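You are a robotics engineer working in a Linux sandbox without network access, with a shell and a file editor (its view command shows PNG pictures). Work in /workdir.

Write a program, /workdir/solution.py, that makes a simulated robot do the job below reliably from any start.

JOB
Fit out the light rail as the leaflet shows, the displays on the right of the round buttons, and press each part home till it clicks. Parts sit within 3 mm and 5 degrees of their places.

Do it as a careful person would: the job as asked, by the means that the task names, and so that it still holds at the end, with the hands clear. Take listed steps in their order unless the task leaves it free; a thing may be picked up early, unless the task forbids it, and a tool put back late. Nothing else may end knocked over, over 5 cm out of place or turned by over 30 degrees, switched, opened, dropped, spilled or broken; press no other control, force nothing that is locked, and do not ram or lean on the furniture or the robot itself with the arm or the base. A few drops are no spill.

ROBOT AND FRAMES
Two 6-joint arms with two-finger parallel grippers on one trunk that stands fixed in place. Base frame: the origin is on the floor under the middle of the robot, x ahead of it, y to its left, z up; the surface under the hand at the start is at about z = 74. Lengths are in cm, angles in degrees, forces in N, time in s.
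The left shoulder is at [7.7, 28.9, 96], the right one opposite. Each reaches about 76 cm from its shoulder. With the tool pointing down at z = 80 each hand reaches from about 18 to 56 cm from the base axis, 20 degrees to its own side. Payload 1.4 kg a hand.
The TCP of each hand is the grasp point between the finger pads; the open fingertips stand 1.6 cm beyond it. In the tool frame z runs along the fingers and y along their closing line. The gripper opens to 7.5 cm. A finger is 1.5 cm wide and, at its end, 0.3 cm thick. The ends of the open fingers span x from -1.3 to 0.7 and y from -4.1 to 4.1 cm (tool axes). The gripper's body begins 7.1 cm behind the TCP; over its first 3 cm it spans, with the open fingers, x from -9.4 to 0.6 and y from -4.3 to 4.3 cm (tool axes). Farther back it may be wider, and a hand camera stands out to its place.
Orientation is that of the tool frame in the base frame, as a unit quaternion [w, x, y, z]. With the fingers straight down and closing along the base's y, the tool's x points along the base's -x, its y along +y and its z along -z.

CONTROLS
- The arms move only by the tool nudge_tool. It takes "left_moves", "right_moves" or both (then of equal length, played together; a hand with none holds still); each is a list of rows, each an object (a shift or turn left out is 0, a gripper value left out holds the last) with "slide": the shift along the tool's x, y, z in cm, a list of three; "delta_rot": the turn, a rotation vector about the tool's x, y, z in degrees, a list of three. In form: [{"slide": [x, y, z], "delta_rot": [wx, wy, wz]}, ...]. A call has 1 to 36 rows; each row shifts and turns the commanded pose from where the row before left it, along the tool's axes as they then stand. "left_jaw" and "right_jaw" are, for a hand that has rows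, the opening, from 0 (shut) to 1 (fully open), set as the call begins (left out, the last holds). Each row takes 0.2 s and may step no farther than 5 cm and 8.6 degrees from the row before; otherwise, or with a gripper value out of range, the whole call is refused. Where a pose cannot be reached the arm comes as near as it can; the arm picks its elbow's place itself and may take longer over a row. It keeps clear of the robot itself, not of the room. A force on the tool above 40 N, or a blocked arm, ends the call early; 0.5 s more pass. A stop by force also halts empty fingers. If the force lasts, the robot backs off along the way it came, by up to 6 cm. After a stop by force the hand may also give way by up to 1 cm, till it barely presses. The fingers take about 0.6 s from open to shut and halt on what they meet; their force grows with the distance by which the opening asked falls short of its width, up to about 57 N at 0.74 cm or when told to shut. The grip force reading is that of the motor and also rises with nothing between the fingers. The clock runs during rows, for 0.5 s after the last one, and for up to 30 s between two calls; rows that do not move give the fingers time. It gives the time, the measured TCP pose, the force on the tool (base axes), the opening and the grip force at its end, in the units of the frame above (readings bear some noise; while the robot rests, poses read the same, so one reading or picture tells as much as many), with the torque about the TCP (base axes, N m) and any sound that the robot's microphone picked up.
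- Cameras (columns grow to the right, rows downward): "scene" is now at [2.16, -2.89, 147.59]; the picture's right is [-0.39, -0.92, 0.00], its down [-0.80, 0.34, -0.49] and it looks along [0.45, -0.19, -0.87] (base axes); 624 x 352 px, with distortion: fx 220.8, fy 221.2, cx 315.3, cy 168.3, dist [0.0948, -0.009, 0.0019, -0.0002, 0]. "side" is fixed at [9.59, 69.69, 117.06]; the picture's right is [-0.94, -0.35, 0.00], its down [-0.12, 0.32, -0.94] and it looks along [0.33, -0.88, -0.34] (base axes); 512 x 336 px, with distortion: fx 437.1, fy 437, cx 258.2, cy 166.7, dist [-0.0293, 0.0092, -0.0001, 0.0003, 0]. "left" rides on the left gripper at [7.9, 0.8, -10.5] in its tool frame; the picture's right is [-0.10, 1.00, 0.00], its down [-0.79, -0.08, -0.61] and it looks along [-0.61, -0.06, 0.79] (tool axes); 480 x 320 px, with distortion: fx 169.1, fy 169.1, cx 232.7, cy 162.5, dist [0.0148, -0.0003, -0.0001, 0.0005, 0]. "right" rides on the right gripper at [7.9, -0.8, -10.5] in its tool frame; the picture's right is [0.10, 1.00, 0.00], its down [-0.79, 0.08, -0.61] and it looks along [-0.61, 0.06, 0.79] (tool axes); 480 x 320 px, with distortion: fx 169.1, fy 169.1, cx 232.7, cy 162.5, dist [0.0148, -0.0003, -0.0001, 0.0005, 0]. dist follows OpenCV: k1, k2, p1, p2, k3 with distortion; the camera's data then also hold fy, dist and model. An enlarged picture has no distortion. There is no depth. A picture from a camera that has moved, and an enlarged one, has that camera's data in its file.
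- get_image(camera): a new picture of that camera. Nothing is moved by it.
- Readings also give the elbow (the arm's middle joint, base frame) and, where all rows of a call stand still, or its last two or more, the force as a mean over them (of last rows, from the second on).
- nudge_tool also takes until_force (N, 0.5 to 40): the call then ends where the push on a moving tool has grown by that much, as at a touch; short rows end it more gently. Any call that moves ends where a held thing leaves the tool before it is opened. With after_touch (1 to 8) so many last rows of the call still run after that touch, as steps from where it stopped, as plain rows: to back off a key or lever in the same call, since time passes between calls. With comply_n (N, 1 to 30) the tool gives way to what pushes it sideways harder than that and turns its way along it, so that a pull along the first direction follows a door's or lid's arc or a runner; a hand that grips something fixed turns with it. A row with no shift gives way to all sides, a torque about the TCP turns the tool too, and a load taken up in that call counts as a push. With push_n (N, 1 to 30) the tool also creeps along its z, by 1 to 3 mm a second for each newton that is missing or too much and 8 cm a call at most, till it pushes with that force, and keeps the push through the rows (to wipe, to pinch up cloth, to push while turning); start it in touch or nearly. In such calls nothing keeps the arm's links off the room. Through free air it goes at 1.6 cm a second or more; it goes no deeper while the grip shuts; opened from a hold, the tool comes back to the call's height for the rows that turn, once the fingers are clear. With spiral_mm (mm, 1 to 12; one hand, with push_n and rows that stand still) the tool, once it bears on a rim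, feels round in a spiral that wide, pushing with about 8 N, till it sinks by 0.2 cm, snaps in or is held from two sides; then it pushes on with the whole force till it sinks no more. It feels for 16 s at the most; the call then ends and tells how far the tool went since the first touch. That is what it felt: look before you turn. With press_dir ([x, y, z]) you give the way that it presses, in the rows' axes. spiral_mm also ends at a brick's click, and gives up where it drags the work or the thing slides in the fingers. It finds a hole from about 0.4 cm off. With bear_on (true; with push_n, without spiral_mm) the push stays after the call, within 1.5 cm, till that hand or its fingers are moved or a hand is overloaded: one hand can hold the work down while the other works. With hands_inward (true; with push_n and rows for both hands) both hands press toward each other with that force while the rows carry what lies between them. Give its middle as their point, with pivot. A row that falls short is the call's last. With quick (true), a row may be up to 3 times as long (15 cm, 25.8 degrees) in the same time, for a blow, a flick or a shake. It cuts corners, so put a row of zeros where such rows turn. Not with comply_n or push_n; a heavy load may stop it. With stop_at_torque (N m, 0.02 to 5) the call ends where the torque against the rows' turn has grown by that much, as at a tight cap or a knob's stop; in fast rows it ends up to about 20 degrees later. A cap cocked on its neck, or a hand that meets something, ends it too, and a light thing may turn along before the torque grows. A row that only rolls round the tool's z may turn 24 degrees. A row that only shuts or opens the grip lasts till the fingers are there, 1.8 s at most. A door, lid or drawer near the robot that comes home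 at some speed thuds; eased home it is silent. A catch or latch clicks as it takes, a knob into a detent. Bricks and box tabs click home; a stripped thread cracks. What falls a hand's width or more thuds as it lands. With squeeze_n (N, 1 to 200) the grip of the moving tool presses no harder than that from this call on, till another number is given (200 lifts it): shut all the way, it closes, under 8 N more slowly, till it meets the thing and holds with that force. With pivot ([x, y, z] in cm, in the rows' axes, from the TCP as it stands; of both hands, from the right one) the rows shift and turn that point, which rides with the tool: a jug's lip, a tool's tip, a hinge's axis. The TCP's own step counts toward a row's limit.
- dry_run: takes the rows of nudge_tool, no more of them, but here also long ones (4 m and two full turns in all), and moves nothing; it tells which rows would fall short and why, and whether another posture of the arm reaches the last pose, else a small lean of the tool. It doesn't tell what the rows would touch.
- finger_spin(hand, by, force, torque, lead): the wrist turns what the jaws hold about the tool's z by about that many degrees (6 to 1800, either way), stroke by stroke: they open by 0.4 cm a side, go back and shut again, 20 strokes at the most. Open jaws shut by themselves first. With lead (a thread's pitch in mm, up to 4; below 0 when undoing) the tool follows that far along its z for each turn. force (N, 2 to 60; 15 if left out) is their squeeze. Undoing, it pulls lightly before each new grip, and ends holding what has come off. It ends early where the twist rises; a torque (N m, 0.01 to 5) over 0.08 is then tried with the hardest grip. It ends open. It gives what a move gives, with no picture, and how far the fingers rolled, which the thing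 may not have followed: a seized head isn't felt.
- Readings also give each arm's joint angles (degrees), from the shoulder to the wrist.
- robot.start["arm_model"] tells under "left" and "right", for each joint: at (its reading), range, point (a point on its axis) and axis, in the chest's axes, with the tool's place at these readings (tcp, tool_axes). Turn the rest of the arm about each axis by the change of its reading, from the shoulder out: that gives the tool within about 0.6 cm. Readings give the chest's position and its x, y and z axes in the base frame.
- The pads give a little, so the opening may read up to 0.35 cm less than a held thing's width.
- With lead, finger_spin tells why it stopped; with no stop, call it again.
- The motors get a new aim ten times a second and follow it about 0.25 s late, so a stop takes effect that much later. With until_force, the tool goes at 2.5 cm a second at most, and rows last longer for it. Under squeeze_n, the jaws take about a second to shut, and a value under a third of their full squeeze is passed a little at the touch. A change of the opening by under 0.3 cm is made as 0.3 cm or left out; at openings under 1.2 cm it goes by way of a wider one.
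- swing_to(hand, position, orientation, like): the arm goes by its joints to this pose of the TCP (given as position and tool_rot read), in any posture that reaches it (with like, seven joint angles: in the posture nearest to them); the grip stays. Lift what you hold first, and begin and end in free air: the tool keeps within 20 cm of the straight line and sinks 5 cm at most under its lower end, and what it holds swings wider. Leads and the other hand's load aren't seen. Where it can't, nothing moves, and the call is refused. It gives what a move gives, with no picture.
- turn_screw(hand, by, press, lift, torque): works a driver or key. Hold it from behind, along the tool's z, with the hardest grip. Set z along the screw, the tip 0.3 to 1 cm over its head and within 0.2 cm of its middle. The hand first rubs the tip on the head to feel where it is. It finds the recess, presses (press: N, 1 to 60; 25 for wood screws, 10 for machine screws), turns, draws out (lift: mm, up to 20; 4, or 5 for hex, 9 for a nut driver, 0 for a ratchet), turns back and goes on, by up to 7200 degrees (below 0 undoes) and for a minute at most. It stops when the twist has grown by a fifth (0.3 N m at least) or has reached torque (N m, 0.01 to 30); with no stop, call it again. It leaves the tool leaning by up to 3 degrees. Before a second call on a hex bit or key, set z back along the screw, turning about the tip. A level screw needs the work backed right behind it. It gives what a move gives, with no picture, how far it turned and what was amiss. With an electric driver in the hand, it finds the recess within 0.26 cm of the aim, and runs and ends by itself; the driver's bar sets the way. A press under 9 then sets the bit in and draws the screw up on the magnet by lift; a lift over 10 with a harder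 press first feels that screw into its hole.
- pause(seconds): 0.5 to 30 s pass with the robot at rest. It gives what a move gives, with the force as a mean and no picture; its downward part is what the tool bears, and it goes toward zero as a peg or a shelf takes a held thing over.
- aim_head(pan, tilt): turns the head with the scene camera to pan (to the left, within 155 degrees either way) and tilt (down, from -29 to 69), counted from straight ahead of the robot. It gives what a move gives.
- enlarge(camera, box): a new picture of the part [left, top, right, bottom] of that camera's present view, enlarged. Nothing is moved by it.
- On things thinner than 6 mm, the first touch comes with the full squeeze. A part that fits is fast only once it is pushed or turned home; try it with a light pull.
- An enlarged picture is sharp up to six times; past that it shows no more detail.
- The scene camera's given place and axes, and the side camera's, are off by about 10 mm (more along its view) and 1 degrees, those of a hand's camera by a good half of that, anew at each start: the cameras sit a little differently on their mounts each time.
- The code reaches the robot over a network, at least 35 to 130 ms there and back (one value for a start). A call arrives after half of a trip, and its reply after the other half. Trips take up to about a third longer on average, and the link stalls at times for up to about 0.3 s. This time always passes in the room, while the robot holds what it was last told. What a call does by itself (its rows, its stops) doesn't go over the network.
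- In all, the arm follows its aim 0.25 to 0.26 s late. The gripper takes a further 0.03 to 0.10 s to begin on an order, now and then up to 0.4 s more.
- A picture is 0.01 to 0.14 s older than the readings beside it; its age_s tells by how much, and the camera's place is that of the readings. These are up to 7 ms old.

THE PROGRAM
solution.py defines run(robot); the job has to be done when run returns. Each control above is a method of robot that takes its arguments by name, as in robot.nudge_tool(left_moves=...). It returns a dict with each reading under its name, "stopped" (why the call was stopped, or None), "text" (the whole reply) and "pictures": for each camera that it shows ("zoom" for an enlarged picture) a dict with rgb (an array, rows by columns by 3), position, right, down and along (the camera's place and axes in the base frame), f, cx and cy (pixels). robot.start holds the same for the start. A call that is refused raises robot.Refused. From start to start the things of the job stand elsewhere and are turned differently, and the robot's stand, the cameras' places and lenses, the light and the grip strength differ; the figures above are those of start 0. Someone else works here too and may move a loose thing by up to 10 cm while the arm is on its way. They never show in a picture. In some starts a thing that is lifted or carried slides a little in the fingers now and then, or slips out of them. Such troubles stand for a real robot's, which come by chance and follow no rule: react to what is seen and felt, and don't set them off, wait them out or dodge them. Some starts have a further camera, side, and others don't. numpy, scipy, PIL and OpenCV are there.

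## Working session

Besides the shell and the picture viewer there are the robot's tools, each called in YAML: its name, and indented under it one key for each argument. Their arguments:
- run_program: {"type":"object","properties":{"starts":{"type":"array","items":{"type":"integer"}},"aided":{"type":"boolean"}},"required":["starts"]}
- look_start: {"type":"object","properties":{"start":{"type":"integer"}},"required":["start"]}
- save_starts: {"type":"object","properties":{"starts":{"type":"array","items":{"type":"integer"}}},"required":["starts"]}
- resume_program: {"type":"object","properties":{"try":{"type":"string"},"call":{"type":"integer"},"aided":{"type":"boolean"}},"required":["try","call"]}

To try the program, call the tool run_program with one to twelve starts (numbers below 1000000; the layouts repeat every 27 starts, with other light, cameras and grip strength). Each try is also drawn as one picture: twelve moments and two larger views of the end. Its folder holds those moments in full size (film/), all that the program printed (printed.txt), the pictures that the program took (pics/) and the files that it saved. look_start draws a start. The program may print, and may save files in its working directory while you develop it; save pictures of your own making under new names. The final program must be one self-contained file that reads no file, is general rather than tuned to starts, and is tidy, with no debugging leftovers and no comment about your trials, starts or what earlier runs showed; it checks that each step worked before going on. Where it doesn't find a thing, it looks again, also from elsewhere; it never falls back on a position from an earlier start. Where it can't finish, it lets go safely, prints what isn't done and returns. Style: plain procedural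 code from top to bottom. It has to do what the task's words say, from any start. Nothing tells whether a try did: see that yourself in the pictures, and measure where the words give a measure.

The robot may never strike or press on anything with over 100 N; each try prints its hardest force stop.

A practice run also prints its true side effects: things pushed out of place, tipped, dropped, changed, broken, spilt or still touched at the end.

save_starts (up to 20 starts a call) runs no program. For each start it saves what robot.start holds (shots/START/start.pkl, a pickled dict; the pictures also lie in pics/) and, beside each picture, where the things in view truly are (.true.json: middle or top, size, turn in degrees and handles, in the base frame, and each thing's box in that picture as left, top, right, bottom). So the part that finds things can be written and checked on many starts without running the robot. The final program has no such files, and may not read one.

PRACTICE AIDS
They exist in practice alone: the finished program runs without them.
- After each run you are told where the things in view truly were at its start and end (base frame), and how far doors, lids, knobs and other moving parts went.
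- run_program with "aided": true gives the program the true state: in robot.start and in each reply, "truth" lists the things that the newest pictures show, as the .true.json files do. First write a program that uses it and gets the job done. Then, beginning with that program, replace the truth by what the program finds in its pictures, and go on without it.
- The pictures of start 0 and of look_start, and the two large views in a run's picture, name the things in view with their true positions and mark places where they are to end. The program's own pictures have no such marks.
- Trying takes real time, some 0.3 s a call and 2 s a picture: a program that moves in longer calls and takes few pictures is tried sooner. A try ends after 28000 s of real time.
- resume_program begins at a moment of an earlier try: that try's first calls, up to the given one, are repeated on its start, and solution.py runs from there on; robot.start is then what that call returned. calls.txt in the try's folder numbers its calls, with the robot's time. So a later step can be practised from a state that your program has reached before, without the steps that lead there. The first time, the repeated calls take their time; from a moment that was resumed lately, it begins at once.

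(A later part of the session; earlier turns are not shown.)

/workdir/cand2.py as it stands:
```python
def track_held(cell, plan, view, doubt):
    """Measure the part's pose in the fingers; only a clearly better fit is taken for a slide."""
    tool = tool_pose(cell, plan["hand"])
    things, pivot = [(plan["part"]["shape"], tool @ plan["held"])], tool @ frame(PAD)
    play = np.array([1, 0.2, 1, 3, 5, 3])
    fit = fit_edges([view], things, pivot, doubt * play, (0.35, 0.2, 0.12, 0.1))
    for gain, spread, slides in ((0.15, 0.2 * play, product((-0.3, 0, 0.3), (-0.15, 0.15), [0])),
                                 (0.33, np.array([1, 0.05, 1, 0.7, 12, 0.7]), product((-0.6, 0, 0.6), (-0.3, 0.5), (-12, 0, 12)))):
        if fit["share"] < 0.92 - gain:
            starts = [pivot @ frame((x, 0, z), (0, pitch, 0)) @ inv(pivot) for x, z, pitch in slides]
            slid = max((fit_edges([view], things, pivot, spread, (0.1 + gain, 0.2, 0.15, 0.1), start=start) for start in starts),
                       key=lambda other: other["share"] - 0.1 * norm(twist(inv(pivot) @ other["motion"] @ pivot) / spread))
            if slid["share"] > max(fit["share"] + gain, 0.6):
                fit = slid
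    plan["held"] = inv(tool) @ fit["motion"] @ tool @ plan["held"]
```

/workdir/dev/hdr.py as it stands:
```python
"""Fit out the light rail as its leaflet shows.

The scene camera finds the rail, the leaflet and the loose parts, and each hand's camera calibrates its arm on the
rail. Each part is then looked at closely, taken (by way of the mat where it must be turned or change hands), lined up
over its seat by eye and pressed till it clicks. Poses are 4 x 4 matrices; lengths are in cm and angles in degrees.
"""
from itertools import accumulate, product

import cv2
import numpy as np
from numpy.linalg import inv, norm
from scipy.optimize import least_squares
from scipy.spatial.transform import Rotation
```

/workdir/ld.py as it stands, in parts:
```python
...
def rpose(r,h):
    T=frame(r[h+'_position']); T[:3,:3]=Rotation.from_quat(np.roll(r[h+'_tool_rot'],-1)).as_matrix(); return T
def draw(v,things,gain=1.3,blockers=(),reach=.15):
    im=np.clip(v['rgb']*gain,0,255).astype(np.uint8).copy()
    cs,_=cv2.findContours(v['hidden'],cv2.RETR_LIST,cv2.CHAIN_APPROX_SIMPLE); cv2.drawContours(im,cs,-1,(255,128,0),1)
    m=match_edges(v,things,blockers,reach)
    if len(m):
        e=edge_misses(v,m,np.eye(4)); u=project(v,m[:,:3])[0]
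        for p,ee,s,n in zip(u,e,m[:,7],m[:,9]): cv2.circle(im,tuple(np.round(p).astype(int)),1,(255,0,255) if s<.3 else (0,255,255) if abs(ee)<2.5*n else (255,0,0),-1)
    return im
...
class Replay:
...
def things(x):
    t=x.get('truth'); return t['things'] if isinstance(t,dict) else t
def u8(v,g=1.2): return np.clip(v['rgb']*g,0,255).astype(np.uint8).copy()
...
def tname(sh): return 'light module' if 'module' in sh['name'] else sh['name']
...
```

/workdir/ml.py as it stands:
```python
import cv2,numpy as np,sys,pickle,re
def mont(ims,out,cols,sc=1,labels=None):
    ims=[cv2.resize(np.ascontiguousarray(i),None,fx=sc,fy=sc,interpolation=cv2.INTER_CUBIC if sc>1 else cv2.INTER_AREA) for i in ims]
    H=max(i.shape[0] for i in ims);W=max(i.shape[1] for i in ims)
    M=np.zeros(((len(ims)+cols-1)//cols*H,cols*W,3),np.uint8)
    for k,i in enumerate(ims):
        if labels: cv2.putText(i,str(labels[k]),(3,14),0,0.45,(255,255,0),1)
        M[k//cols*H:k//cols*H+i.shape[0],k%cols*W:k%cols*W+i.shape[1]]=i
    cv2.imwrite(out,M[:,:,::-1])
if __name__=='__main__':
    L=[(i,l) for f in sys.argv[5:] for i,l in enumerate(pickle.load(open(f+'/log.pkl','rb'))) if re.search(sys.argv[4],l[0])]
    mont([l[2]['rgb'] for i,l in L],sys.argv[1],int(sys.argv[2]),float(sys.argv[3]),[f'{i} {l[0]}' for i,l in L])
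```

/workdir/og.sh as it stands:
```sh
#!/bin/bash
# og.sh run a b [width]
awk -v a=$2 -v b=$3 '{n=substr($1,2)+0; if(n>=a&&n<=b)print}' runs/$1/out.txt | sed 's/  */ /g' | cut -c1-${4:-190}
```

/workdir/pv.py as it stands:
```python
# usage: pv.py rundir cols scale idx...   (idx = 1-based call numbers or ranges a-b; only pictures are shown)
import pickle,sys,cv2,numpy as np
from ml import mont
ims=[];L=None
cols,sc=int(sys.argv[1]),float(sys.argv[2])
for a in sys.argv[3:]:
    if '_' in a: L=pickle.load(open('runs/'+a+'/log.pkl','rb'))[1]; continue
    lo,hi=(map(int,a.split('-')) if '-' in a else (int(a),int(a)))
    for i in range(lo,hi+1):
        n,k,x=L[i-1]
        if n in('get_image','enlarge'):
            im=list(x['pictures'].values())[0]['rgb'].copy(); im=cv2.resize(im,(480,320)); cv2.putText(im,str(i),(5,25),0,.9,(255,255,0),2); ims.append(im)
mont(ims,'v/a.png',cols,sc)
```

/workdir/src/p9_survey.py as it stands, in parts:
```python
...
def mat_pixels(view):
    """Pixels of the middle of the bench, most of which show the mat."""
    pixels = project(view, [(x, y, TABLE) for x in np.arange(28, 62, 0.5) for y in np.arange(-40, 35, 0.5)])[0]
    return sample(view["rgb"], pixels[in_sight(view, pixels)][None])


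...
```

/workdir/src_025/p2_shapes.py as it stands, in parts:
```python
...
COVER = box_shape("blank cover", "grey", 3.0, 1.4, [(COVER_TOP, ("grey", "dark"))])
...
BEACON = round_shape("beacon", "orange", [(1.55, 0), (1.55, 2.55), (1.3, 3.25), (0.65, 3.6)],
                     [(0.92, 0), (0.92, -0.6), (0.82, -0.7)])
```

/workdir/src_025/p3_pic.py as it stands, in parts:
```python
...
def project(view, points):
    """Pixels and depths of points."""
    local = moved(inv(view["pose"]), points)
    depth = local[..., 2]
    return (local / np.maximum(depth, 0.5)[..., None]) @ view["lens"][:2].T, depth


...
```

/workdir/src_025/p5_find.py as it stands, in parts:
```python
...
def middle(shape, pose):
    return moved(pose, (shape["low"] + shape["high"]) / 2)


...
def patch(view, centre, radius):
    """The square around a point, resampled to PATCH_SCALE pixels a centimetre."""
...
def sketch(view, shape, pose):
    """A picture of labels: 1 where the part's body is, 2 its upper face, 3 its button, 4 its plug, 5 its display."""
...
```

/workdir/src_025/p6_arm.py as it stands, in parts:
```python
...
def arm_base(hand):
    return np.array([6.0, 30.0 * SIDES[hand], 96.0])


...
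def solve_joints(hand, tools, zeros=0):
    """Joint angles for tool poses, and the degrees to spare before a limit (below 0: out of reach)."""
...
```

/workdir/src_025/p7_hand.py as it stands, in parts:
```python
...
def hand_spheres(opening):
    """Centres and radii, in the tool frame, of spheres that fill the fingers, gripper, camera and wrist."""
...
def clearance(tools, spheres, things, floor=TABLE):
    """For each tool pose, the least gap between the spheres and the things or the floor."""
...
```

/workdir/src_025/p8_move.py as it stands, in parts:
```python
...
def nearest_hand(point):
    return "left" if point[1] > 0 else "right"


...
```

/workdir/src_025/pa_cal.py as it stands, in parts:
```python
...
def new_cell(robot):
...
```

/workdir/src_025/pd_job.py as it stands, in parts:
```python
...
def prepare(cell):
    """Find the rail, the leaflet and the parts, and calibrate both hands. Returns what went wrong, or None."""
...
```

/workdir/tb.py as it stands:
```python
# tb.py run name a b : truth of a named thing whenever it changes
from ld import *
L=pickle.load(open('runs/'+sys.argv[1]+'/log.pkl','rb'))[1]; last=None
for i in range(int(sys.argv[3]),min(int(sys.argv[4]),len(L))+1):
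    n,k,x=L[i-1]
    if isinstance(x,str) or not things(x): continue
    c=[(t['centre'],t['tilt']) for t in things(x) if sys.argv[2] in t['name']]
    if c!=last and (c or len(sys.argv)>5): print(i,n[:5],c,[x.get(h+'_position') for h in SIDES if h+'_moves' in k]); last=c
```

View /workdir/v/a.png

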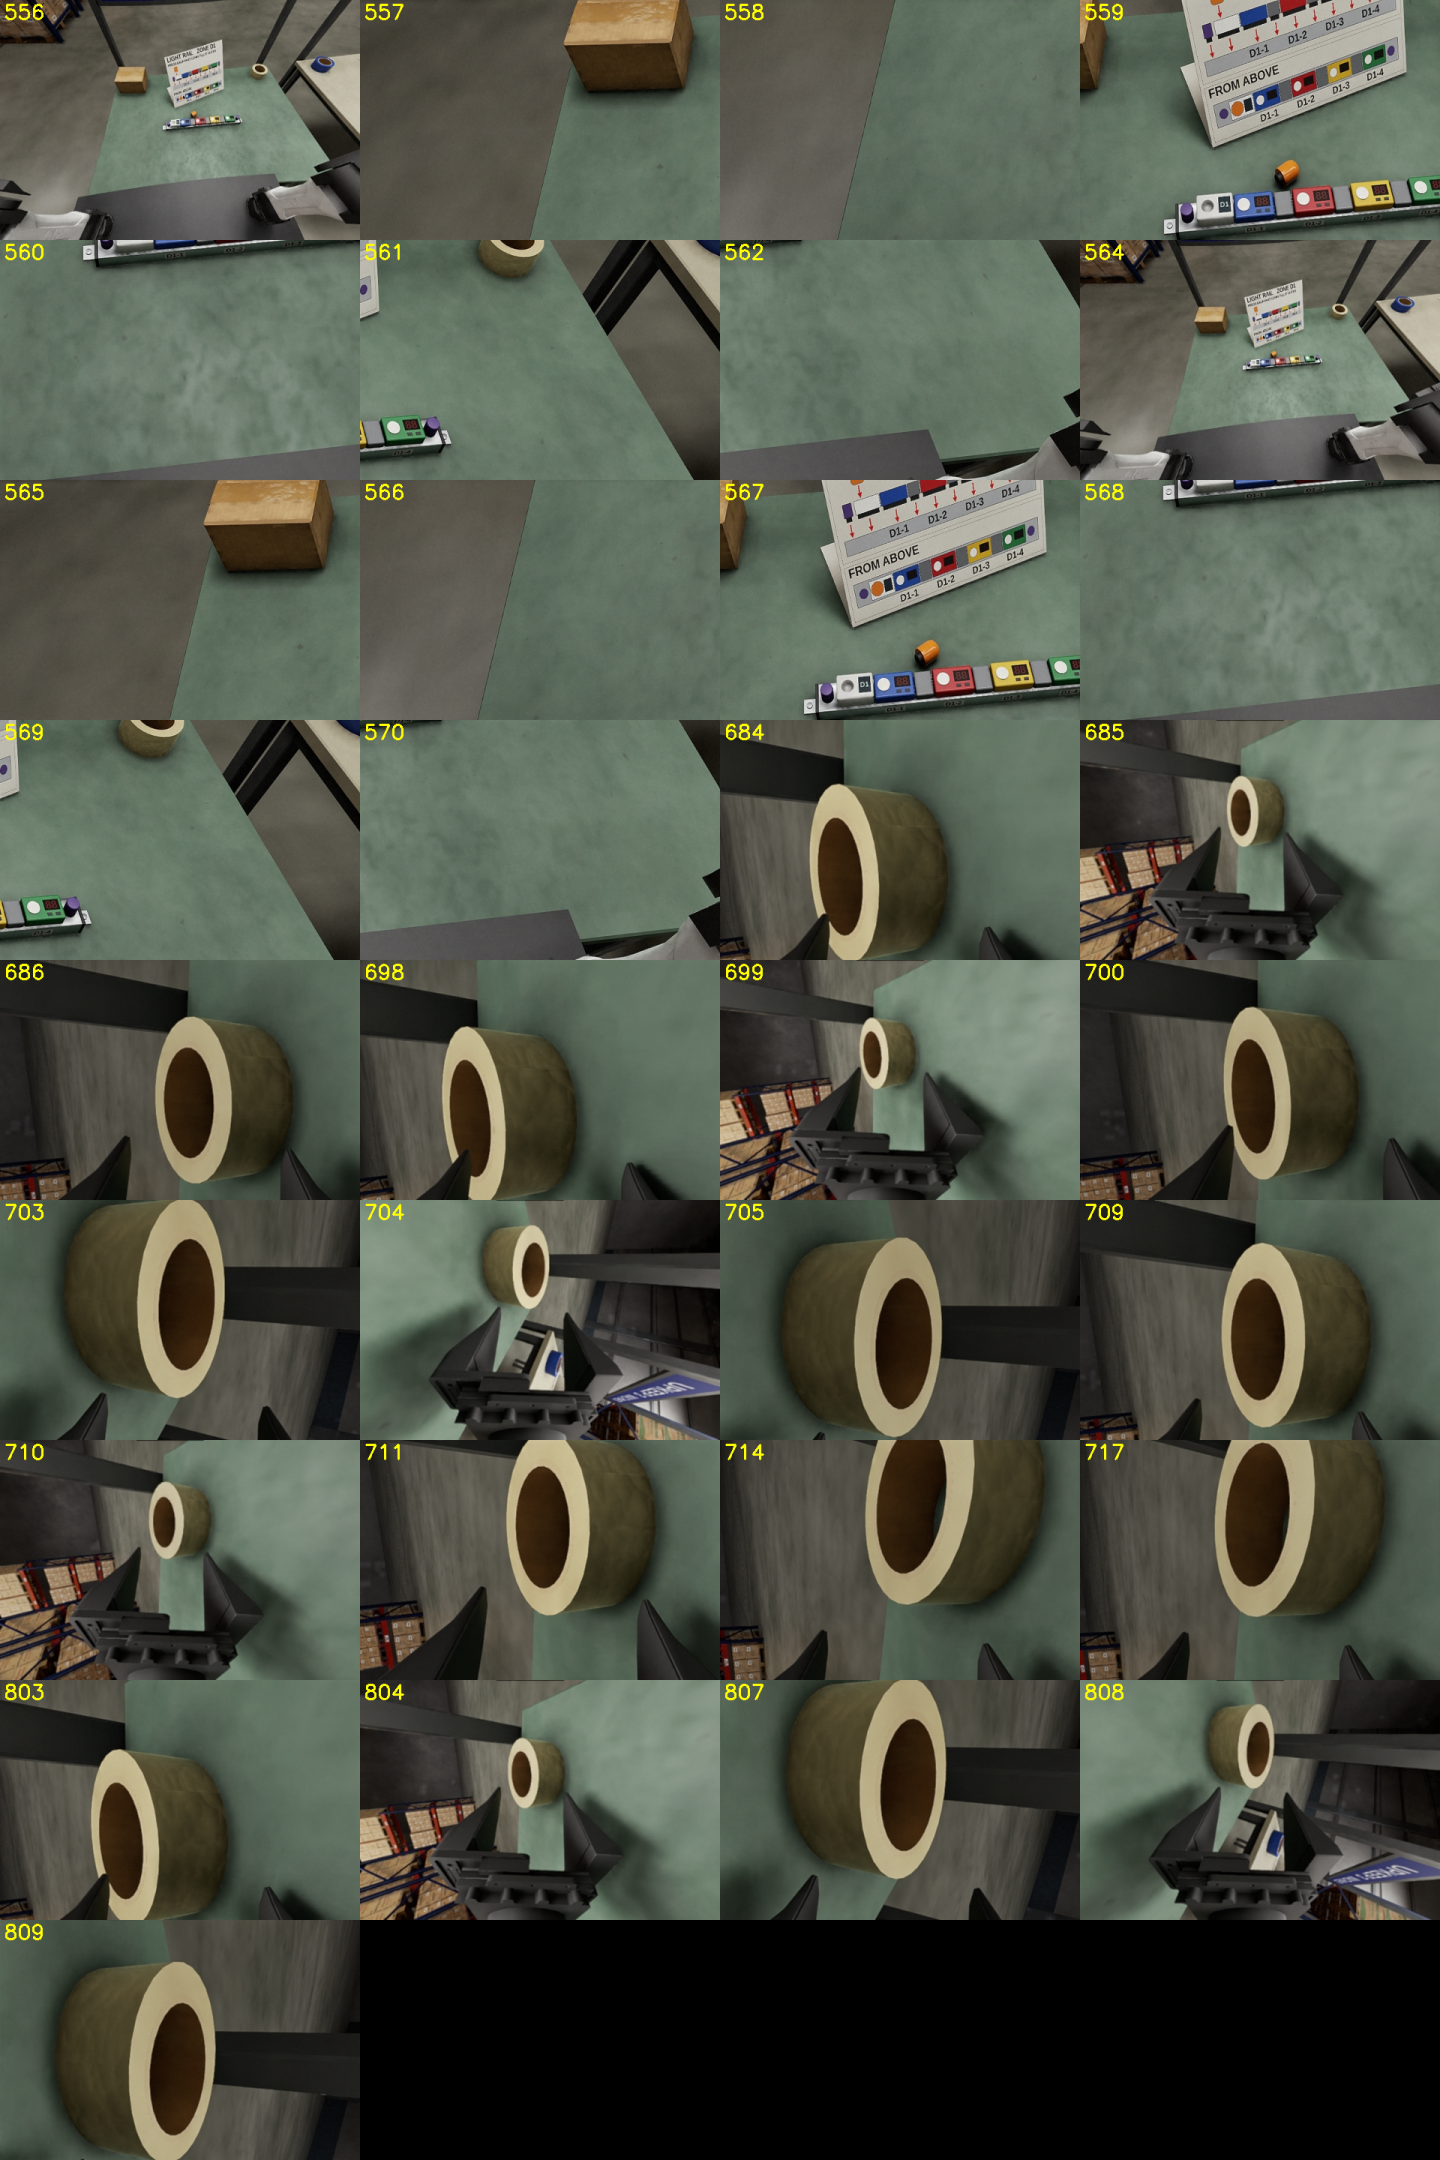

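```bash
cd /workdir && grep -h SURVEY runs/025_start141/out.txt | cut -c1-150; cat > w1.py <<'E'
from ld import *
L=pickle.load(open('runs/025_start146/log.pkl','rb'))[1]
for i in (168,169,170,696,697,750):
    n,k,x=L[i-1]; h='left' if 'left_moves' in k else 'right'
    print(i,n,len(k[h+'_moves']),{a:b for a,b in k.items() if 'moves' not in a},x[h+'_position'],solve_joints(h,rpose(x,h))[0].round(),x[h+'_wrist_force'],x['stopped'], clearance(rpose(x,h)[None],hand_spheres(x[h+'_gripper_width']),[]))
L=pickle.load(open('runs/025_start140/log.pkl','rb'))[1]
for i in (304,305,306,307,308):
    n,k,x=L[i-1]; h='left' if 'left_moves' in k else 'right'
    print(i,n,len(k[h+'_moves']),k.get('push_n'),x[h+'_position'],solve_joints(h,rpose(x,h))[0].round(),x[h+'_wrist_force'],x['stopped'])
E
OMP_NUM_THREADS=1 python w1.py | cut -c1-330; ./og.sh 025_start146 140 185 150 | grep -v " held \| rail "; ./og.sh 025_start140 262 350 150 | grep -v " held \| rail "; python tb.py 025_start140 module 288 310 | cut -c1-200
```

```text
[562] SURVEY []
[570] SURVEY [('beacon', [87.0, -77.0, 76.0, -73.0, 67.0, 73.0])]
[578] SURVEY [('beacon', [87.0, -77.0, 76.0, -73.0, 67.0, 73.0])]
[600] SURVEY [('beacon', [25.0, 10.0, 76.0, 79.0, 63.0, -79.0])]
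[654] SURVEY []
[140] at [ 0.06 -0.01 0.03 0.25 -0.05 0.06] [-1.5, -0.2, 0.9]
[141] shut 3.92
[147] off [ 0.19 -0.25 6.68 -0.09 0.25 -0.68]
[150] off [-0.08 0.3 2.12 0.25 0.51 0.14]
[153] off [0.05 0.08 1.42 0.18 0.26 0.38]
[154] pushed [0.08 0.04 0.34 0.35 0.33 0.48] [0.5, 1.4, 14.4] 219.0
[155] spiral [ 0.39 0.36 0.51 -2.43 -0.05 2.26] [-0.1, 0.1, 7.1] 235.7 / [-0.12, 0.0, 0.12]
[158] off [ 0.12 -0. 0.61 -2.32 0.06 1.97]
[162] off [ 0.26 -0.1 6.76 -0.04 0.36 -0.01]
[165] off [-0.02 0.01 2.45 0.08 0.31 -0.39]
[168] off [-0.02 0.09 1.26 -0.1 -0.06 -0.12]
[169] STOP in row 6 (right hand): the force on the tool passed its limit at 40 N (the readings are from after the stop); the commande
[169] pushed [ 0.09 0. 0.53 -0. -0.12 -0.08] [2.3, 1.7, 4.5] 245.4
[170] spiral [-0.07 0.26 0.59 -2.43 -2.25 0.51] [3.3, 3.9, 9.8] 262.6 / [-0.11, -0.05, 0.13]
[173] off [ 0.04 0.04 0.68 -2.59 -2.37 0.57]
[176] slid 0.15 [ 0.08 0. -0.07 -0.05 -0.31 0.08] 0.77 41
[178] lower 0.42 [0.7, 0.1, 4.2]
[178] down [-0.08 0.06 0.58 -0.3 0.18 0.01] [0.7, 0.1, 4.2]
[183] seen [ 0.11 0.17 0.11 -0.05 -0.01 -2.92] 0.83 0.77
[183] blank cover right 0.00 True [0, 0] [29.43 0.94] [ 49.07 -16.13]
[185] check [ 0.14 -0.27 0.13 0.03 -0.03 0.44] 0.75
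[266] seen [ 0.06 0.07 -0.07 0.24 0.04 -0.01] 0.78 0.99
[266] blue module right 1.16 True [-20, -20] [ 51.22 -37.96] [47.46 4. ]
[268] check [0.03 0.11 0.13 0.01 0.03 0.11] 0.89
[271] at [-0.05 0.11 -0.13 0.05 -0.23 0.03] [-1.9, 0.7, 0.5]
[272] shut 3.92
[278] slid 0.15 [ 0.01 0. -0.01 -0.04 -0.14 -0.08] 0.65 85
[278] off [ 0.92 -0.1 6.63 0.15 0.69 -0.15]
[281] slid 0.15 [ 0.06 0. -0.04 -0.05 -0.31 0. ] 0.69 86
[281] off [ 0.17 0.05 2.31 -0.06 0.07 0.54]
[284] slid 0.15 [ 0.07 0. -0.05 -0.03 -0.28 -0.05] 0.74 96
[284] off [ 0.17 -0.1 1.31 -0.29 0.12 0.11]
[287] slid 0.15 [ 0.01 0. -0.04 0.01 -0.22 -0.05] 0.70 92
[287] off [ 0.11 -0.03 1.33 -0.09 0.08 -0.23]
[290] slid 0.15 [ 0.01 0. -0.02 0.01 -0.12 -0.04] 0.69 92
[290] off [ 0.11 -0.02 1.31 -0.03 -0.18 -0.37]
[291] pushed [ 0.13 0.01 0.86 0.08 -0.16 -0.64] [-2.1, -2.2, 12.3] 421.0
[292] spiral [ 0.02 0.08 0.49 1.9 0.88 -0.22] [-1.0, -0.2, 2.6] 431.9 / [-0.07, 0.16, -0.53]
[295] slid 0.15 [-0.07 0. -0.19 -0.05 0.32 0.21] 0.47 62
[295] slid 0.33 [-0.08 0.01 -0.08 -0.15 12.08 0.28] 0.70 90
[295] off [-0.39 0.12 0.4 1.89 1.48 0.02]
[305] pressed 20 [-0.17 0.25 0.96] [-1.1, -2.4, 21.1]
[306] pressed 30 [-0.34 0.41 0.47] [-3.3, -3.4, 28.2]
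[307] STOP in row 6 (left hand): the force on the tool passed its limit at 52 N (the readings are from after the stop); the commanded
[307] pressed 30 [-0.15 0.23 0.76] [0.4, -2.0, 6.7]
[315] at [-0.14 -0.05 -0.04 0.03 -0.15 0.08] [-0.6, -0.9, 0.3]
[316] shut 3.95
[319] slid 0.15 [-0.03 -0.05 0.01 -0.14 0.63 -0.44] 0.58 76
[321] slid 0.15 [ 0.01 -0.01 0.01 -0.14 0.63 0.11] 0.55 66
[321] slid 0.33 [ 0.01 -0. 0.2 -0.21 5.37 -0.08] 0.75 82
[323] lower 0.59 [-2.9, 1.4, 5.2]
[323] down [-0.46 -0.19 0.44 0.08 0.23 -0.06] [-2.9, 1.4, 5.2]
[328] seen [-0.49 -0.22 -0.07 -0.03 0.06 1.55] 0.80 0.99
[328] blue module right 1.16 True [-20, -20] [ 51.76 -37.98] [47.46 4. ]
[330] check [0.03 0.19 0.16 0. 0.02 0.25] 0.88
[334] at [-0.07 0. 0.05 0.31 -0.16 -0.11] [0.8, -0.4, 0.0]
[335] shut 3.92
[341] slid 0.15 [ 0. -0.01 -0.01 -0.01 -0.15 0.07] 0.66 86
[341] off [ 1.19 0.13 6.64 0.79 0.29 -0.41]
[344] slid 0.15 [ 0.07 -0.01 -0.03 -0.02 -0.39 0.11] 0.70 88
[344] off [ 0.25 0.08 2.42 0.11 -0.02 0.43]
[347] slid 0.15 [ 0.06 -0. -0.04 -0.01 -0.45 0.02] 0.66 83
[347] off [ 0.04 -0.06 1.31 -0.14 0.32 -0.02]
[348] pushed [-0.05 -0.1 0.01 -0.36 0.48 -0.13] [-0.7, -1.3, 14.6] 531.3
[349] SOUND snap
[349] spiral [-0.06 -0.1 -0.15 0.43 0.79 -0.34] [3.1, 2.4, 6.6] 539.7 / [-0.02, 0.01, -0.33]
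288 nudge [([48.0, 4.1, 78.3], 1), ([60.8, 15.4, 75.3], 0), ([51.7, -52.1, 75.3], 0), ([39.5, 17.7, 75.3], 0)] [[47.55, 5.11, 80.38]]
291 nudge [([48.0, 4.1, 78.0], 5), ([60.8, 15.4, 75.3], 0), ([51.7, -52.1, 75.3], 0), ([39.5, 17.7, 75.3], 0)] [[47.56, 5.15, 79.94]]
292 nudge [([48.0, 4.2, 77.6], 12), ([60.8, 15.4, 75.3], 0), ([51.7, -52.1, 75.3], 0), ([39.5, 17.7, 75.3], 0)] [[47.57, 5.22, 79.6]]
307 nudge [([48.0, 4.4, 77.3], 7), ([60.8, 15.4, 75.3], 0), ([51.7, -52.1, 75.3], 0), ([39.5, 17.7, 75.3], 0)] [[48.25, 3.18, 80.12]]Traceback (most recent call last):
  File "/workdir/w1.py", line 5, in <module>
    print(i,n,len(k[h+'_moves']),{a:b for a,b in k.items() if 'moves' not in a},x[h+'_position'],solve_joints(h,rpose(x,h))[0].round(),x[h+'_wrist_force'],x['stopped'], clearance(rpose(x,h)[None],hand_spheres(x[h+'_gripper_width']),[]))
                  ~^^^^^^^^^^^^
KeyError: 'right_moves'
```

```bash
cd /workdir && sed -i 's/168,169/169/' w1.py; OMP_NUM_THREADS=1 python w1.py | cut -c1-300; python tb.py 025_start146 cover 150 172 | cut -c1-200; grep -l "compare(" *.py; cat u6b.py | head -40; python pv.py 3 1 025_start140 278 290 295 025_start146 153 158 168
```

```text
169 nudge_tool 8 {'push_n': 14, 'press_dir': [0.0018297310027994814, 0.002537632434894109, 0.9999951062410671]} [48.18, -14.41, 78.55] [27. 49. 80. 47. -3. 66.] [2.3, 1.7, 4.5] stopped in row 6 (right hand): the force on the tool passed its limit at 40 N (the readings are from after the stop); the c
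170 nudge_tool 8 {'push_n': 26, 'press_dir': [0.0027679964156221964, 0.0008521803950386266, 0.9999958059834146], 'spiral_mm': 6} [47.89, -14.63, 78.65] [26. 46. 86. 41. -2. 67.] [3.3, 3.9, 9.8] None [2.776]
696 nudge_tool 2 {'right_jaw': 1.0} [11.93, -51.93, 99.95] [-75.  -0. 101.  80.  -0.  -0.] [0.0, -0.5, -0.3] None [24.327]
697 nudge_tool 32 {} [77.13, -53.98, 83.42] [-14.  88.  26.   1.  -7.  98.] [-24.0, 5.2, 2.4] stopped in row 32 (right hand): the arm was blocked (hand on something outside); the commanded pose is now the measured one [4.083]
750 nudge_tool 33 {} [77.31, -54.03, 84.19] [-14.  87.  26.   0.  -7.  98.] [-3.1, -0.2, -0.3] stopped in row 33 (right hand): the arm was blocked (hand on something outside); the commanded pose is now the measured one [4.746]
304 nudge_tool 5 None [48.26, 3.12, 80.64] [-37.  61.  52.  67.  -1. -89.] [2.0, -2.2, 5.8] None
305 nudge_tool 8 20 [48.23, 3.2, 80.32] [-37.  61.  53.  66.  -0. -89.] [-1.1, -2.4, 21.1] None
306 nudge_tool 8 30 [48.05, 3.36, 79.82] [-37.  61.  53.  66.   0. -89.] [-3.3, -3.4, 28.2] None
307 nudge_tool 8 30 [48.25, 3.18, 80.12] [-38.  61.  53.  66.   1. -89.] [0.4, -2.0, 6.7] stopped in row 6 (left hand): the force on the tool passed its limit at 52 N (the readings are from after the stop); the commanded pose is now the measured one
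308 nudge_tool 6 None [48.17, 3.35, 82.79] [-37.  60.  49.  72.   0. -89.] [-0.8, 0.3, -1.0] None
150 enlar [([48.0, -5.6, 76.7], 0), ([47.7, -15.7, 78.9], 1), ([48.0, 4.3, 76.7], 0)] []
151 nudge [([48.0, -5.6, 76.7], 0), ([47.9, -15.6, 78.1], 1), ([48.0, 4.3, 76.7], 0)] [[48.05, -14.33, 79.47]]
154 nudge [([48.0, -5.6, 76.7], 0), ([48.0, -15.5, 77.2], 1), ([48.0, 4.3, 76.7], 0)] [[48.17, -14.36, 78.36]]
155 nudge [([48.0, -5.6, 76.7], 0), ([48.0, -15.5, 77.3], 3), ([48.0, 4.3, 76.7], 0)] [[47.78, -14.04, 78.6]]
159 nudge [([48.0, -5.6, 76.7], 0), ([46.8, -15.7, 78.5], 1), ([48.0, 4.3, 76.7], 0)] [[46.93, -14.27, 79.96]]
160 nudge [([48.0, -5.6, 76.7], 0), ([48.0, -15.4, 83.4], 1), ([48.0, 4.3, 76.7], 0)] [[48.16, -14.32, 84.8]]
163 nudge [([48.0, -5.6, 76.7], 0), ([48.0, -15.6, 79.2], 1), ([48.0, 4.3, 76.7], 0)] [[48.13, -14.51, 80.5]]
166 nudge [([48.0, -5.6, 76.7], 0), ([47.9, -15.6, 78.0], 0), ([48.0, 4.3, 76.7], 0)] [[48.03, -14.49, 79.33]]
169 nudge [([48.0, -5.6, 76.7], 0), ([48.0, -15.5, 77.2], 0), ([48.0, 4.3, 76.7], 0)] [[48.18, -14.41, 78.55]]
170 nudge [([48.0, -5.6, 76.7], 0), ([48.0, -15.6, 77.3], 4), ([48.0, 4.3, 76.7], 0)] [[47.89, -14.63, 78.65]]
171 nudge [([48.0, -5.6, 76.7], 0), ([47.9, -15.6, 77.4], 4), ([48.0, 4.3, 76.7], 0)] [[47.86, -14.58, 78.74]]
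ld.py
t3.py
t9.py
u9.py
exec(open("ld.py").read())
trace=lambda *a:None
old=track_held
exec(open('cand2.py').read())
rows=pickle.load(open('/tmp/rows.pkl','rb')); E={}
for r in rows:
    if sys.argv[1] not in r['seq'][0]['name']: continue
    o=[]
    for f in (old,track_held):
        plan=dict(hand='h',part={'shape':BY[r['seq'][0]['name']]},held=r['seq'][0]['held'])
        for k,s in enumerate(r['seq']):
            tool_pose=lambda c,h:s['tool']; f(None,plan,sview(s),0.06 if k else 0.25)
        t,cen=r['true'][-1]; e=s['tool'][:3,:3]@(moved(plan['held'],cen)-t); fw=s['tool'][:3,0]*[1,1,0]; fw/=norm(fw)
        o.append([e@fw,e@s['tool'][:3,1],e[2]])
    o=np.array(o); E.setdefault(tname(plan['part']['shape']),[]).append(o)
    if np.abs(o[:,0]).max()>0.22: print(r['d'],r['seq'][0]['i'],s['name'],o.round(2).tolist())
for n,o in E.items(): o=np.array(o); print(n,len(o),'mean',o.mean(0).round(2).tolist(),'rms',np.sqrt((o**2).mean(0)).round(2).tolist())
```

View /workdir/v/a.png

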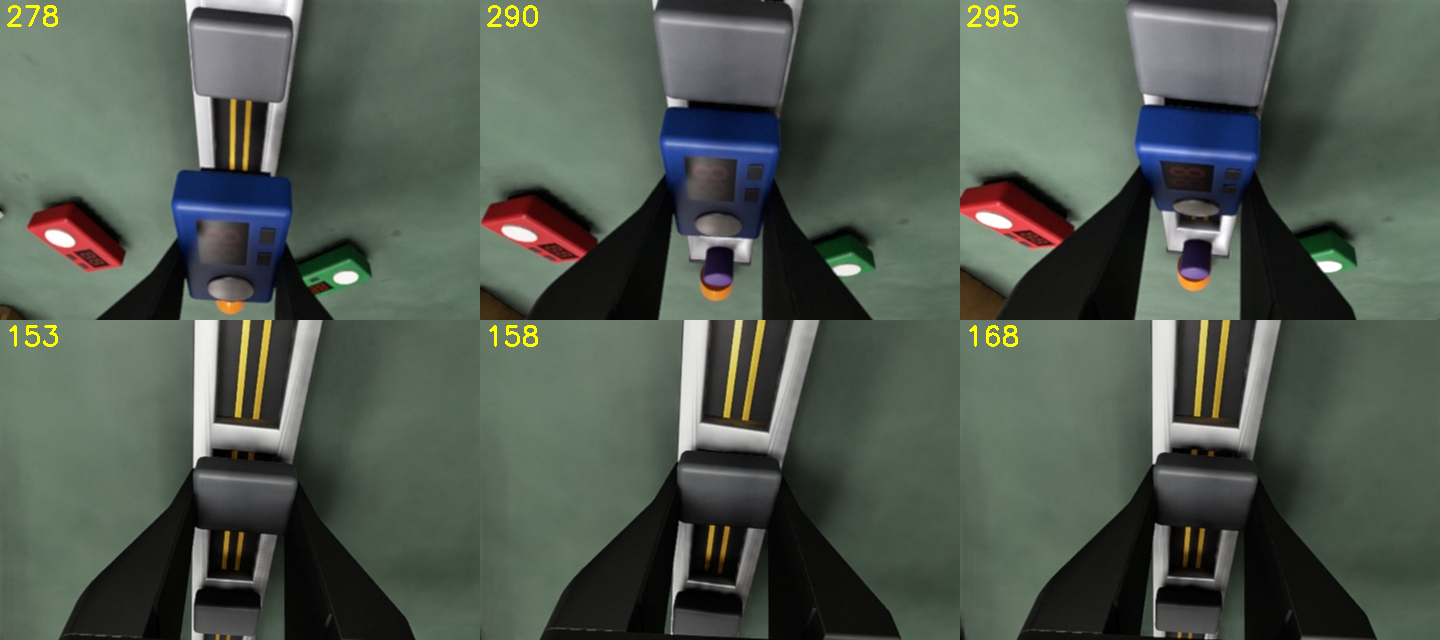

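```bash
cd /workdir && cat u9.py | head -30; grep -n "def likeness" -B22 -A14 src/p3_pic.py | cut -d- -f2- | head -60; cat > w2.py <<'E'
import pickle,glob,os
for d in sorted(glob.glob('runs/0[12]*')):
    f='/tmp/head_'+d[5:]+'.pkl'
    if os.path.exists(d+'/log.pkl') and not os.path.exists(f):
        s,L=pickle.load(open(d+'/log.pkl','rb'))
        if L[0][0]=='swing_to': pickle.dump((s,L[:11]),open(f,'wb'))
E
time python w2.py; ls /tmp/head_* | wc -l
```

```text
# first surveys of logged runs against the truth
__name__='x'; exec(open("sv.py").read()); trace=lambda *a:None
if sys.argv[1]!='-': exec(open('src/p5_find.py').read().replace('spread, (0.4, 0.25, 0.15), others','spread, '+sys.argv[1]+', others'))
sh=[]
for d in dirs(sys.argv[2:]):
    try: cell,wide,sharp=cell_at(d[5:],0)
    except Exception as e: print(d,'skip',repr(e)[:50]); continue
    survey(cell,sharp); T=things(next(e[2] for e in cell['robot'].L if e[0]=='get_image')); n,m,out=compare(cell,T)
    s=[p['match']['share'] for p in cell['loose'] if 'match' in p]; sh+=s
    if n!=11 or out or min(s)<.55: print(d,n,out,round(min(s),2))
print(len(sh),np.mean(sh))
# ---------------------------------------------------------------- pictures and colours

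HUES = {"red": (-22, 22), "purple": (42, 85), "blue": (100, 160), "green": (192, 240),
        "yellow": (-100, -71), "orange": (-77, -30)}
MAT_CHROMA = np.array([-0.16, -0.14])
QUARTER_TURN = np.array([[0, -1], [1, 0]])


def chroma(rgb):
    level = np.log(rgb + 4)
    return level[..., 0] - level[..., 1], level[..., 2] - level[..., 1]


def white_balance(mat_pixels):
    """Channel gains that give these pixels of the mat their known tint."""
    red, blue = chroma(mat_pixels.astype(np.float32))
    gains = np.exp(MAT_CHROMA - [np.median(red), np.median(blue)])
    return np.array([gains[0], 1, gains[1]], np.float32)


21:def likeness(rgb, colour):
    """How much each white-balanced pixel looks like the colour, from 0 to 1."""
    red, blue = chroma(rgb)
    lit = ramp(rgb.max(axis=-1), 12, 26)
    if colour in HUES:
        low, high = HUES[colour]
        off = np.abs(wrapped(np.degrees(np.arctan2(blue, red)) - (low + high) / 2))
        weak, strong = (0.36, 0.52) if colour == "green" else (0.2, 0.4)
        without_glare = np.hypot(red, blue) * (1 + 0.45 * ramp(rgb.max(axis=-1), 140, 190))
        return lit * ramp(off, (high - low) / 2 + 3, (high - low) / 2 - 3) * ramp(without_glare, weak, strong)
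    if colour == "mat":
        return ramp(np.hypot(red - MAT_CHROMA[0], blue - MAT_CHROMA[1]), 0.14, 0.08)
    neutral = ramp(red + blue, -0.21, -0.11) * ramp(np.hypot(red, blue), 0.32, 0.2)
    return neutral * (ramp(rgb.max(axis=-1), 75, 45) if colour == "black" else lit)

52
real	0m6.747s
user	0m3.487s
sys	0m2.919s
```

```bash
cd /workdir && cat > w3.py <<'E'
exec(open('ld.py').read()); trace=lambda *a:None
class Stop(Exception): pass
def calibrate(*a): raise Stop
fp=find_parts; rec=[]
def find_parts(view,shape,others,area,t):
    r=fp(view,shape,others,area,t or len(sys.argv)>2)
    for m in r:
        c=middle(shape,m['pose']); near=patch(view,c,6); lab=sketch(near,shape,m['pose']); px=near['rgb'][(lab==1)|(lab==2)]
        rec.append((shape,c,m['quality'],m['share'],np.percentile(px.max(1),70)/np.median(mat_pixels(view)[...,1])))
    return r
for f in sorted(glob.glob('/tmp/head_*'))[int(sys.argv[1])::2]:
    r=Replay.__new__(Replay); r.start,r.L=pickle.load(open(f,'rb')); r.i=0; rec.clear()
    cell=new_cell(r)
    try: prepare(cell)
    except Stop: pass
    T=things(next(e[2] for e in r.L if e[0]=='get_image'))
    out=[];far=0;low=9
    for sh,c,q,s,b in rec:
        e=min(norm((c-t['centre'])[:2]) for t in T if t['name']==tname(sh)); R=norm((c-arm_base(nearest_hand(c)))[:2])
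        if e>5: out.append(f"{sh['name'][:6]}({c[0]:.0f},{c[1]:.0f})R{R:.0f} {q+s:.2f} b{b:.1f}")
        else: far=max(far,R); low=min(low,q+s)
    b=[f"{q+s:.2f} b{b:.1f}" for sh,c,q,s,b in rec if sh is BEACON and norm((c-arm_base(nearest_hand(c)))[:2])<74]
    print(f[14:-4],len(cell['loose']),f"far {far:.0f} low {low:.2f} bea",*b,'| false',*out,flush=True)
E
export OMP_NUM_THREADS=1; (python w3.py 0 > /tmp/a0 2>&1 & python w3.py 1 > /tmp/a1 2>&1; wait); cat /tmp/a0 /tmp/a1 | cut -c1-170
```

```text
start11 11 far 69 low 1.17 bea 1.77 b1.5 | false
start17 11 far 69 low 1.27 bea 1.64 b1.8 | false
start3 11 far 71 low 1.33 bea 1.54 b1.6 | false beacon(84,-76)R91 1.30 b0.4
start8 11 far 65 low 1.22 bea 1.73 b1.6 | false beacon(85,-59)R84 1.24 b0.4
start1 11 far 58 low 1.28 bea 1.60 b1.7 | false
start15 11 far 61 low 1.25 bea 1.76 b1.7 | false
start19 11 far 59 low 1.27 bea 1.81 b1.7 | false yellow(81,-62)R82 1.08 b0.5
start20 11 far 63 low 1.33 bea 1.51 b1.7 | false yellow(79,-56)R78 1.05 b0.5
start23 11 far 60 low 1.12 bea 1.46 b1.7 | false beacon(87,-78)R94 1.09 b0.5
start25 11 far 61 low 1.17 bea 1.60 b1.6 | false
start34 11 far 72 low 1.16 bea 1.52 b1.7 | false
start40 11 far 66 low 1.25 bea 1.68 b1.7 | false yellow(78,-62)R79 0.98 b0.5
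start52 11 far 63 low 1.11 bea 1.47 b1.6 | false
start54 11 far 61 low 0.96 bea 1.57 b1.6 | false beacon(80,-75)R86 0.92 b0.5 blank (39,7)R41 0.99 b1.5
start56 11 far 64 low 1.23 bea 1.68 b1.6 | false
start58 11 far 63 low 1.23 bea 1.62 b1.5 | false beacon(81,-76)R87 0.98 b0.5
start60 11 far 65 low 1.28 bea 1.41 b1.7 | false zone c(74,4)R73 0.98 b1.5 blank (69,3)R69 0.82 b1.5
start63 11 far 62 low 1.19 bea 1.47 b1.7 | false
start66 11 far 65 low 1.30 bea 1.61 b1.7 | false
start126 11 far 65 low 1.21 bea 1.65 b1.8 | false
start135 11 far 62 low 1.27 bea 1.66 b1.7 | false beacon(81,-72)R86 1.29 b0.3
start137 11 far 61 low 1.21 bea 1.64 b1.7 | false beacon(87,-66)R89 0.70 b0.5
start140 11 far 64 low 1.25 bea 1.64 b1.6 | false beacon(86,-64)R87 1.41 b0.2
start143 11 far 66 low 1.36 bea 1.79 b1.6 | false
start145 11 far 62 low 1.32 bea 1.55 b1.8 | false
start147 11 far 68 low 1.23 bea 1.55 b1.8 | false beacon(89,-60)R89 1.58 b0.3
start13 11 far 68 low 1.21 bea 1.65 b1.6 | false beacon(84,-71)R88 1.18 b0.0
start21 11 far 68 low 1.18 bea 1.70 b1.7 | false yellow(81,-62)R82 1.02 b0.6
start7 11 far 74 low 1.12 bea 1.57 b1.6 | false
start9 11 far 62 low 1.21 bea 1.50 b1.7 | false
start14 11 far 61 low 1.26 bea 1.79 b1.7 | false yellow(84,-64)R85 0.84 b0.4
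start18 11 far 62 low 1.15 bea 1.65 b1.6 | false yellow(80,-70)R84 0.74 b0.5
start4 11 far 63 low 1.18 bea 1.77 b1.5 | false
start22 11 far 61 low 1.10 bea 1.59 b1.5 | false
start24 11 far 65 low 1.24 bea 1.60 b1.7 | false
start26 11 far 59 low 1.25 bea 1.51 b1.5 | false beacon(87,-59)R86 0.95 b0.5
start38 11 far 71 low 1.17 bea 1.71 b1.5 | false
start48 11 far 67 low 1.27 bea 1.67 b1.7 | false
start53 11 far 58 low 1.36 bea 1.82 b1.6 | false
start55 11 far 56 low 1.27 bea 1.63 b1.8 | false
start57 11 far 70 low 1.27 bea 1.56 b1.6 | false beacon(83,-73)R89 0.95 b0.5
start59 11 far 66 low 1.22 bea 1.69 b1.7 | false
start62 11 far 66 low 1.28 bea 1.62 b1.5 | false yellow(81,-55)R79 1.03 b0.4
start64 11 far 64 low 1.25 bea 1.47 b1.8 | false
start70 11 far 57 low 1.46 bea 1.81 b1.8 | false
start132 11 far 65 low 1.32 bea 1.75 b1.8 | false
start136 11 far 56 low 1.31 bea 1.61 b1.7 | false
start139 11 far 65 low 1.13 bea 1.24 b1.4 | false beacon(84,-73)R89 1.03 b0.5
start141 11 far 66 low 1.08 bea 1.37 b1.7 | false beacon(87,-76)R93 1.62 b0.4 zone c(75,2)R74 0.88 b1.5 blank (70,1)R71 0.92 b1.5
start144 11 far 61 low 1.25 bea 1.59 b1.7 | false beacon(86,-63)R86 1.28 b0.2
start146 11 far 70 low 1.13 bea 1.52 b1.6 | false beacon(89,-60)R88 1.50 b0.4
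start148 11 far 69 low 1.23 bea 1.67 b1.7 | false
```

```bash
cd /workdir && cat > w4.py <<'E'
exec(open('ld.py').read()); trace=lambda *a:None
class Stop(Exception): pass
def calibrate(*a): raise Stop
fp=find_parts; rec=[]
def find_parts(view,shape,others,area,t):
    r=fp(view,shape,others,area,t)
    if shape is COVER: rec[:]=[view,area,r]
    return r
ims=[]
for f,c in (('025_start141',(72,1,75)),('016_start60',(72,3,75)),('016_start54',(39,7,75))):
    r=Replay.__new__(Replay); r.start,r.L=pickle.load(open(f'/tmp/head_{f}.pkl','rb')); r.i=0
    cell=new_cell(r)
    try: prepare(cell)
    except Stop: pass
    v,area,ms=rec; im=draw(dict(v,hidden=np.uint8(~area)),[]) if 0 else u8(v,1.1)
    cs,_=cv2.findContours(np.uint8(area),cv2.RETR_LIST,cv2.CHAIN_APPROX_SIMPLE); cv2.drawContours(im,cs,-1,(255,128,0),1)
    for m in ms:
        cs,_=cv2.findContours(sketch(v,COVER,m['pose']),cv2.RETR_LIST,cv2.CHAIN_APPROX_SIMPLE); cv2.drawContours(im,cs,-1,(255,0,255),1)
    print(f,[(middle(COVER,m['pose']).round().tolist(),round(m['quality'],2),round(m['share'],2)) for m in ms])
    u=np.round(project(v,np.array(c,float))[0]).astype(int); h=150; im=cv2.copyMakeBorder(im,h,h,h,h,0); ims.append(im[u[1]:u[1]+2*h,u[0]:u[0]+2*h].copy())
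mont(ims,'v/a.png',3,1.5)
E
OMP_NUM_THREADS=1 python w4.py | sed 's/np.float..//g'
```

```text
025_start141 [([57.0, -37.0, 75.0], (0.6), (0.89)), ([56.0, -27.0, 75.0], (0.64), (0.84)), ([35.0, -57.0, 75.0], (0.6), (0.8)), ([70.0, 1.0, 75.0], (0.37), (0.55))]
016_start60 [([56.0, -25.0, 75.0], (0.64), (0.87)), ([56.0, -35.0, 75.0], (0.6), (0.9)), ([34.0, -55.0, 75.0], (0.62), (0.84)), ([69.0, 3.0, 75.0], (0.32), (0.5))]
016_start54 [([27.0, -29.0, 75.0], (0.71), (0.77)), ([65.0, -46.0, 75.0], (0.49), (0.91)), ([29.0, -48.0, 75.0], (0.65), (0.67)), ([39.0, 7.0, 75.0], (0.27), (0.73))]
```

View /workdir/v/a.png

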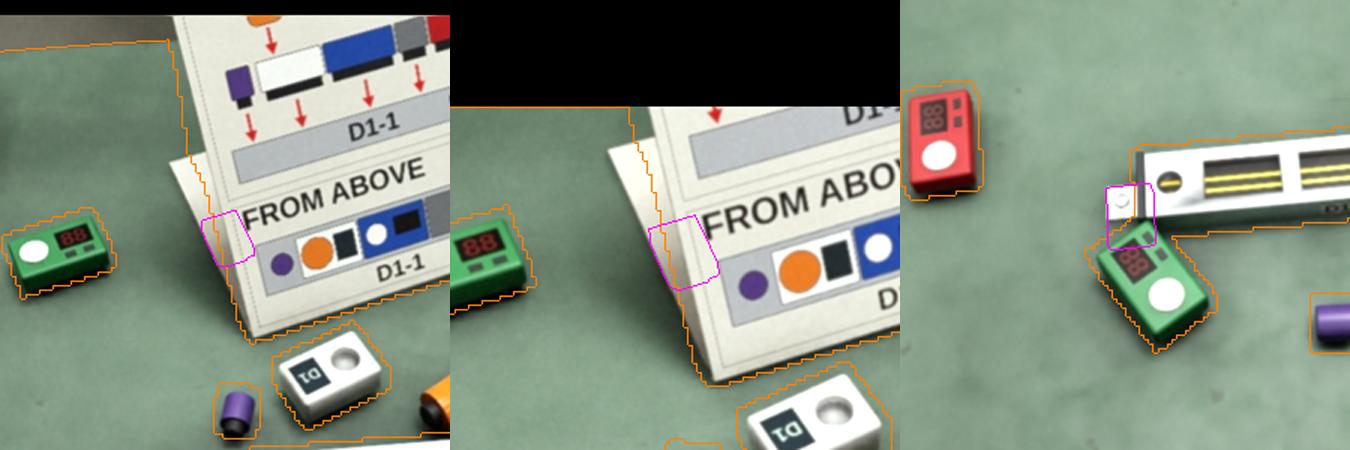

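```bash
cd /workdir && python - <<'E'
import glob,re,collections,numpy as np
rows=[];P=[]
for d in sorted(glob.glob('runs/01[468]_*')+glob.glob('runs/025_*')):
    try: L=open(d+'/out.txt').read().split('\n')
    except: continue
    name=None
    for j,l in enumerate(L):
        m=re.match(r'\[(\d+)\] (.*) (left|right) \S+ (True|False)',l)
        if m: name=m.group(2)
        num=lambda s:[float(x) for x in re.findall(r'-?\d+\.\d*',s.split(']',1)[1])]
        if 'pressed 20' in l: P.append((num(l)[2],'snap' in L[j-1] or 'DONE' in L[j+1],d[5:],l[:6],name))
        if ' pushed ' in l and ('module' in name or 'contr' in name):
            w='wiggled' in L[j-1] or 'wiggled' in L[j-2]
            off=num(next(x for x in L[:j][::-1] if ' off ' in x))
            nxt=next(x for x in L[j+1:] if re.search('DONE|LOST| pushed | down ',x))
            rows.append((off[2],np.hypot(*off[:2]),w,'DONE' in nxt,d[5:],l[:6]))
print(len(rows))
for lo,hi in ((0,1.15),(1.15,1.25),(1.25,1.4),(1.4,9)):
    r=[x for x in rows if lo<=x[0]<hi]; print(lo,hi,len(r),'wig',sum(x[2] for x in r),'beside>.1',sum(x[1]>=.1 for x in r),'fail',[(x[0],round(float(x[1]),2),x[2],x[4],x[5]) for x in r if not x[3]])
z=np.array([p[0] for p in P if p[1]]); print(len(z),np.percentile(z,[0,5,50,95,99,100])); print([p for p in P if not p[1] or p[0]>.35])
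E
```

```text
175
0 1.15 38 wig 0 beside>.1 13 fail [(0.88, 0.29, False, '018_start126', '[518] '), (0.97, 0.16, False, '025_start136', '[660] '), (0.79, 0.23, False, '025_start136', '[681] ')]
1.15 1.25 42 wig 0 beside>.1 8 fail []
1.25 1.4 64 wig 0 beside>.1 8 fail [(1.31, 0.11, False, '025_start140', '[291] '), (1.33, 0.16, False, '025_start148', '[648] '), (1.32, 0.08, False, '025_start148', '[663] ')]
1.4 9 31 wig 30 beside>.1 19 fail [(1.68, 0.08, True, '014_start34', '[589] '), (1.47, 0.12, True, '016_start64', '[447] '), (1.41, 0.28, True, '018_start126', '[540] '), (1.51, 0.2, True, '018_start132', '[799] '), (1.59, 0.12, True, '025_start137', '[335] '), (1.78, 0.16, True, '025_start141', '[525] '), (1.5, 0.17, True, '025_start145', '[359] '), (1.51, 0.17, True, '025_start145', '[552] '), (1.82, 0.15, True, '025_start146', '[577] ')]
248 [-0.5    -0.26   -0.1     0.0965  0.19    0.27  ]
[(0.51, False, '016_start54', '[227] ', 'blank cover'), (-0.11, False, '018_start126', '[651] ', 'beacon'), (0.36, False, '018_start132', '[121] ', 'blank cover'), (-0.11, False, '018_start132', '[909] ', 'beacon'), (0.96, False, '025_start140', '[305] ', 'blue module'), (0.62, False, '025_start148', '[676] ', 'red module')]
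```

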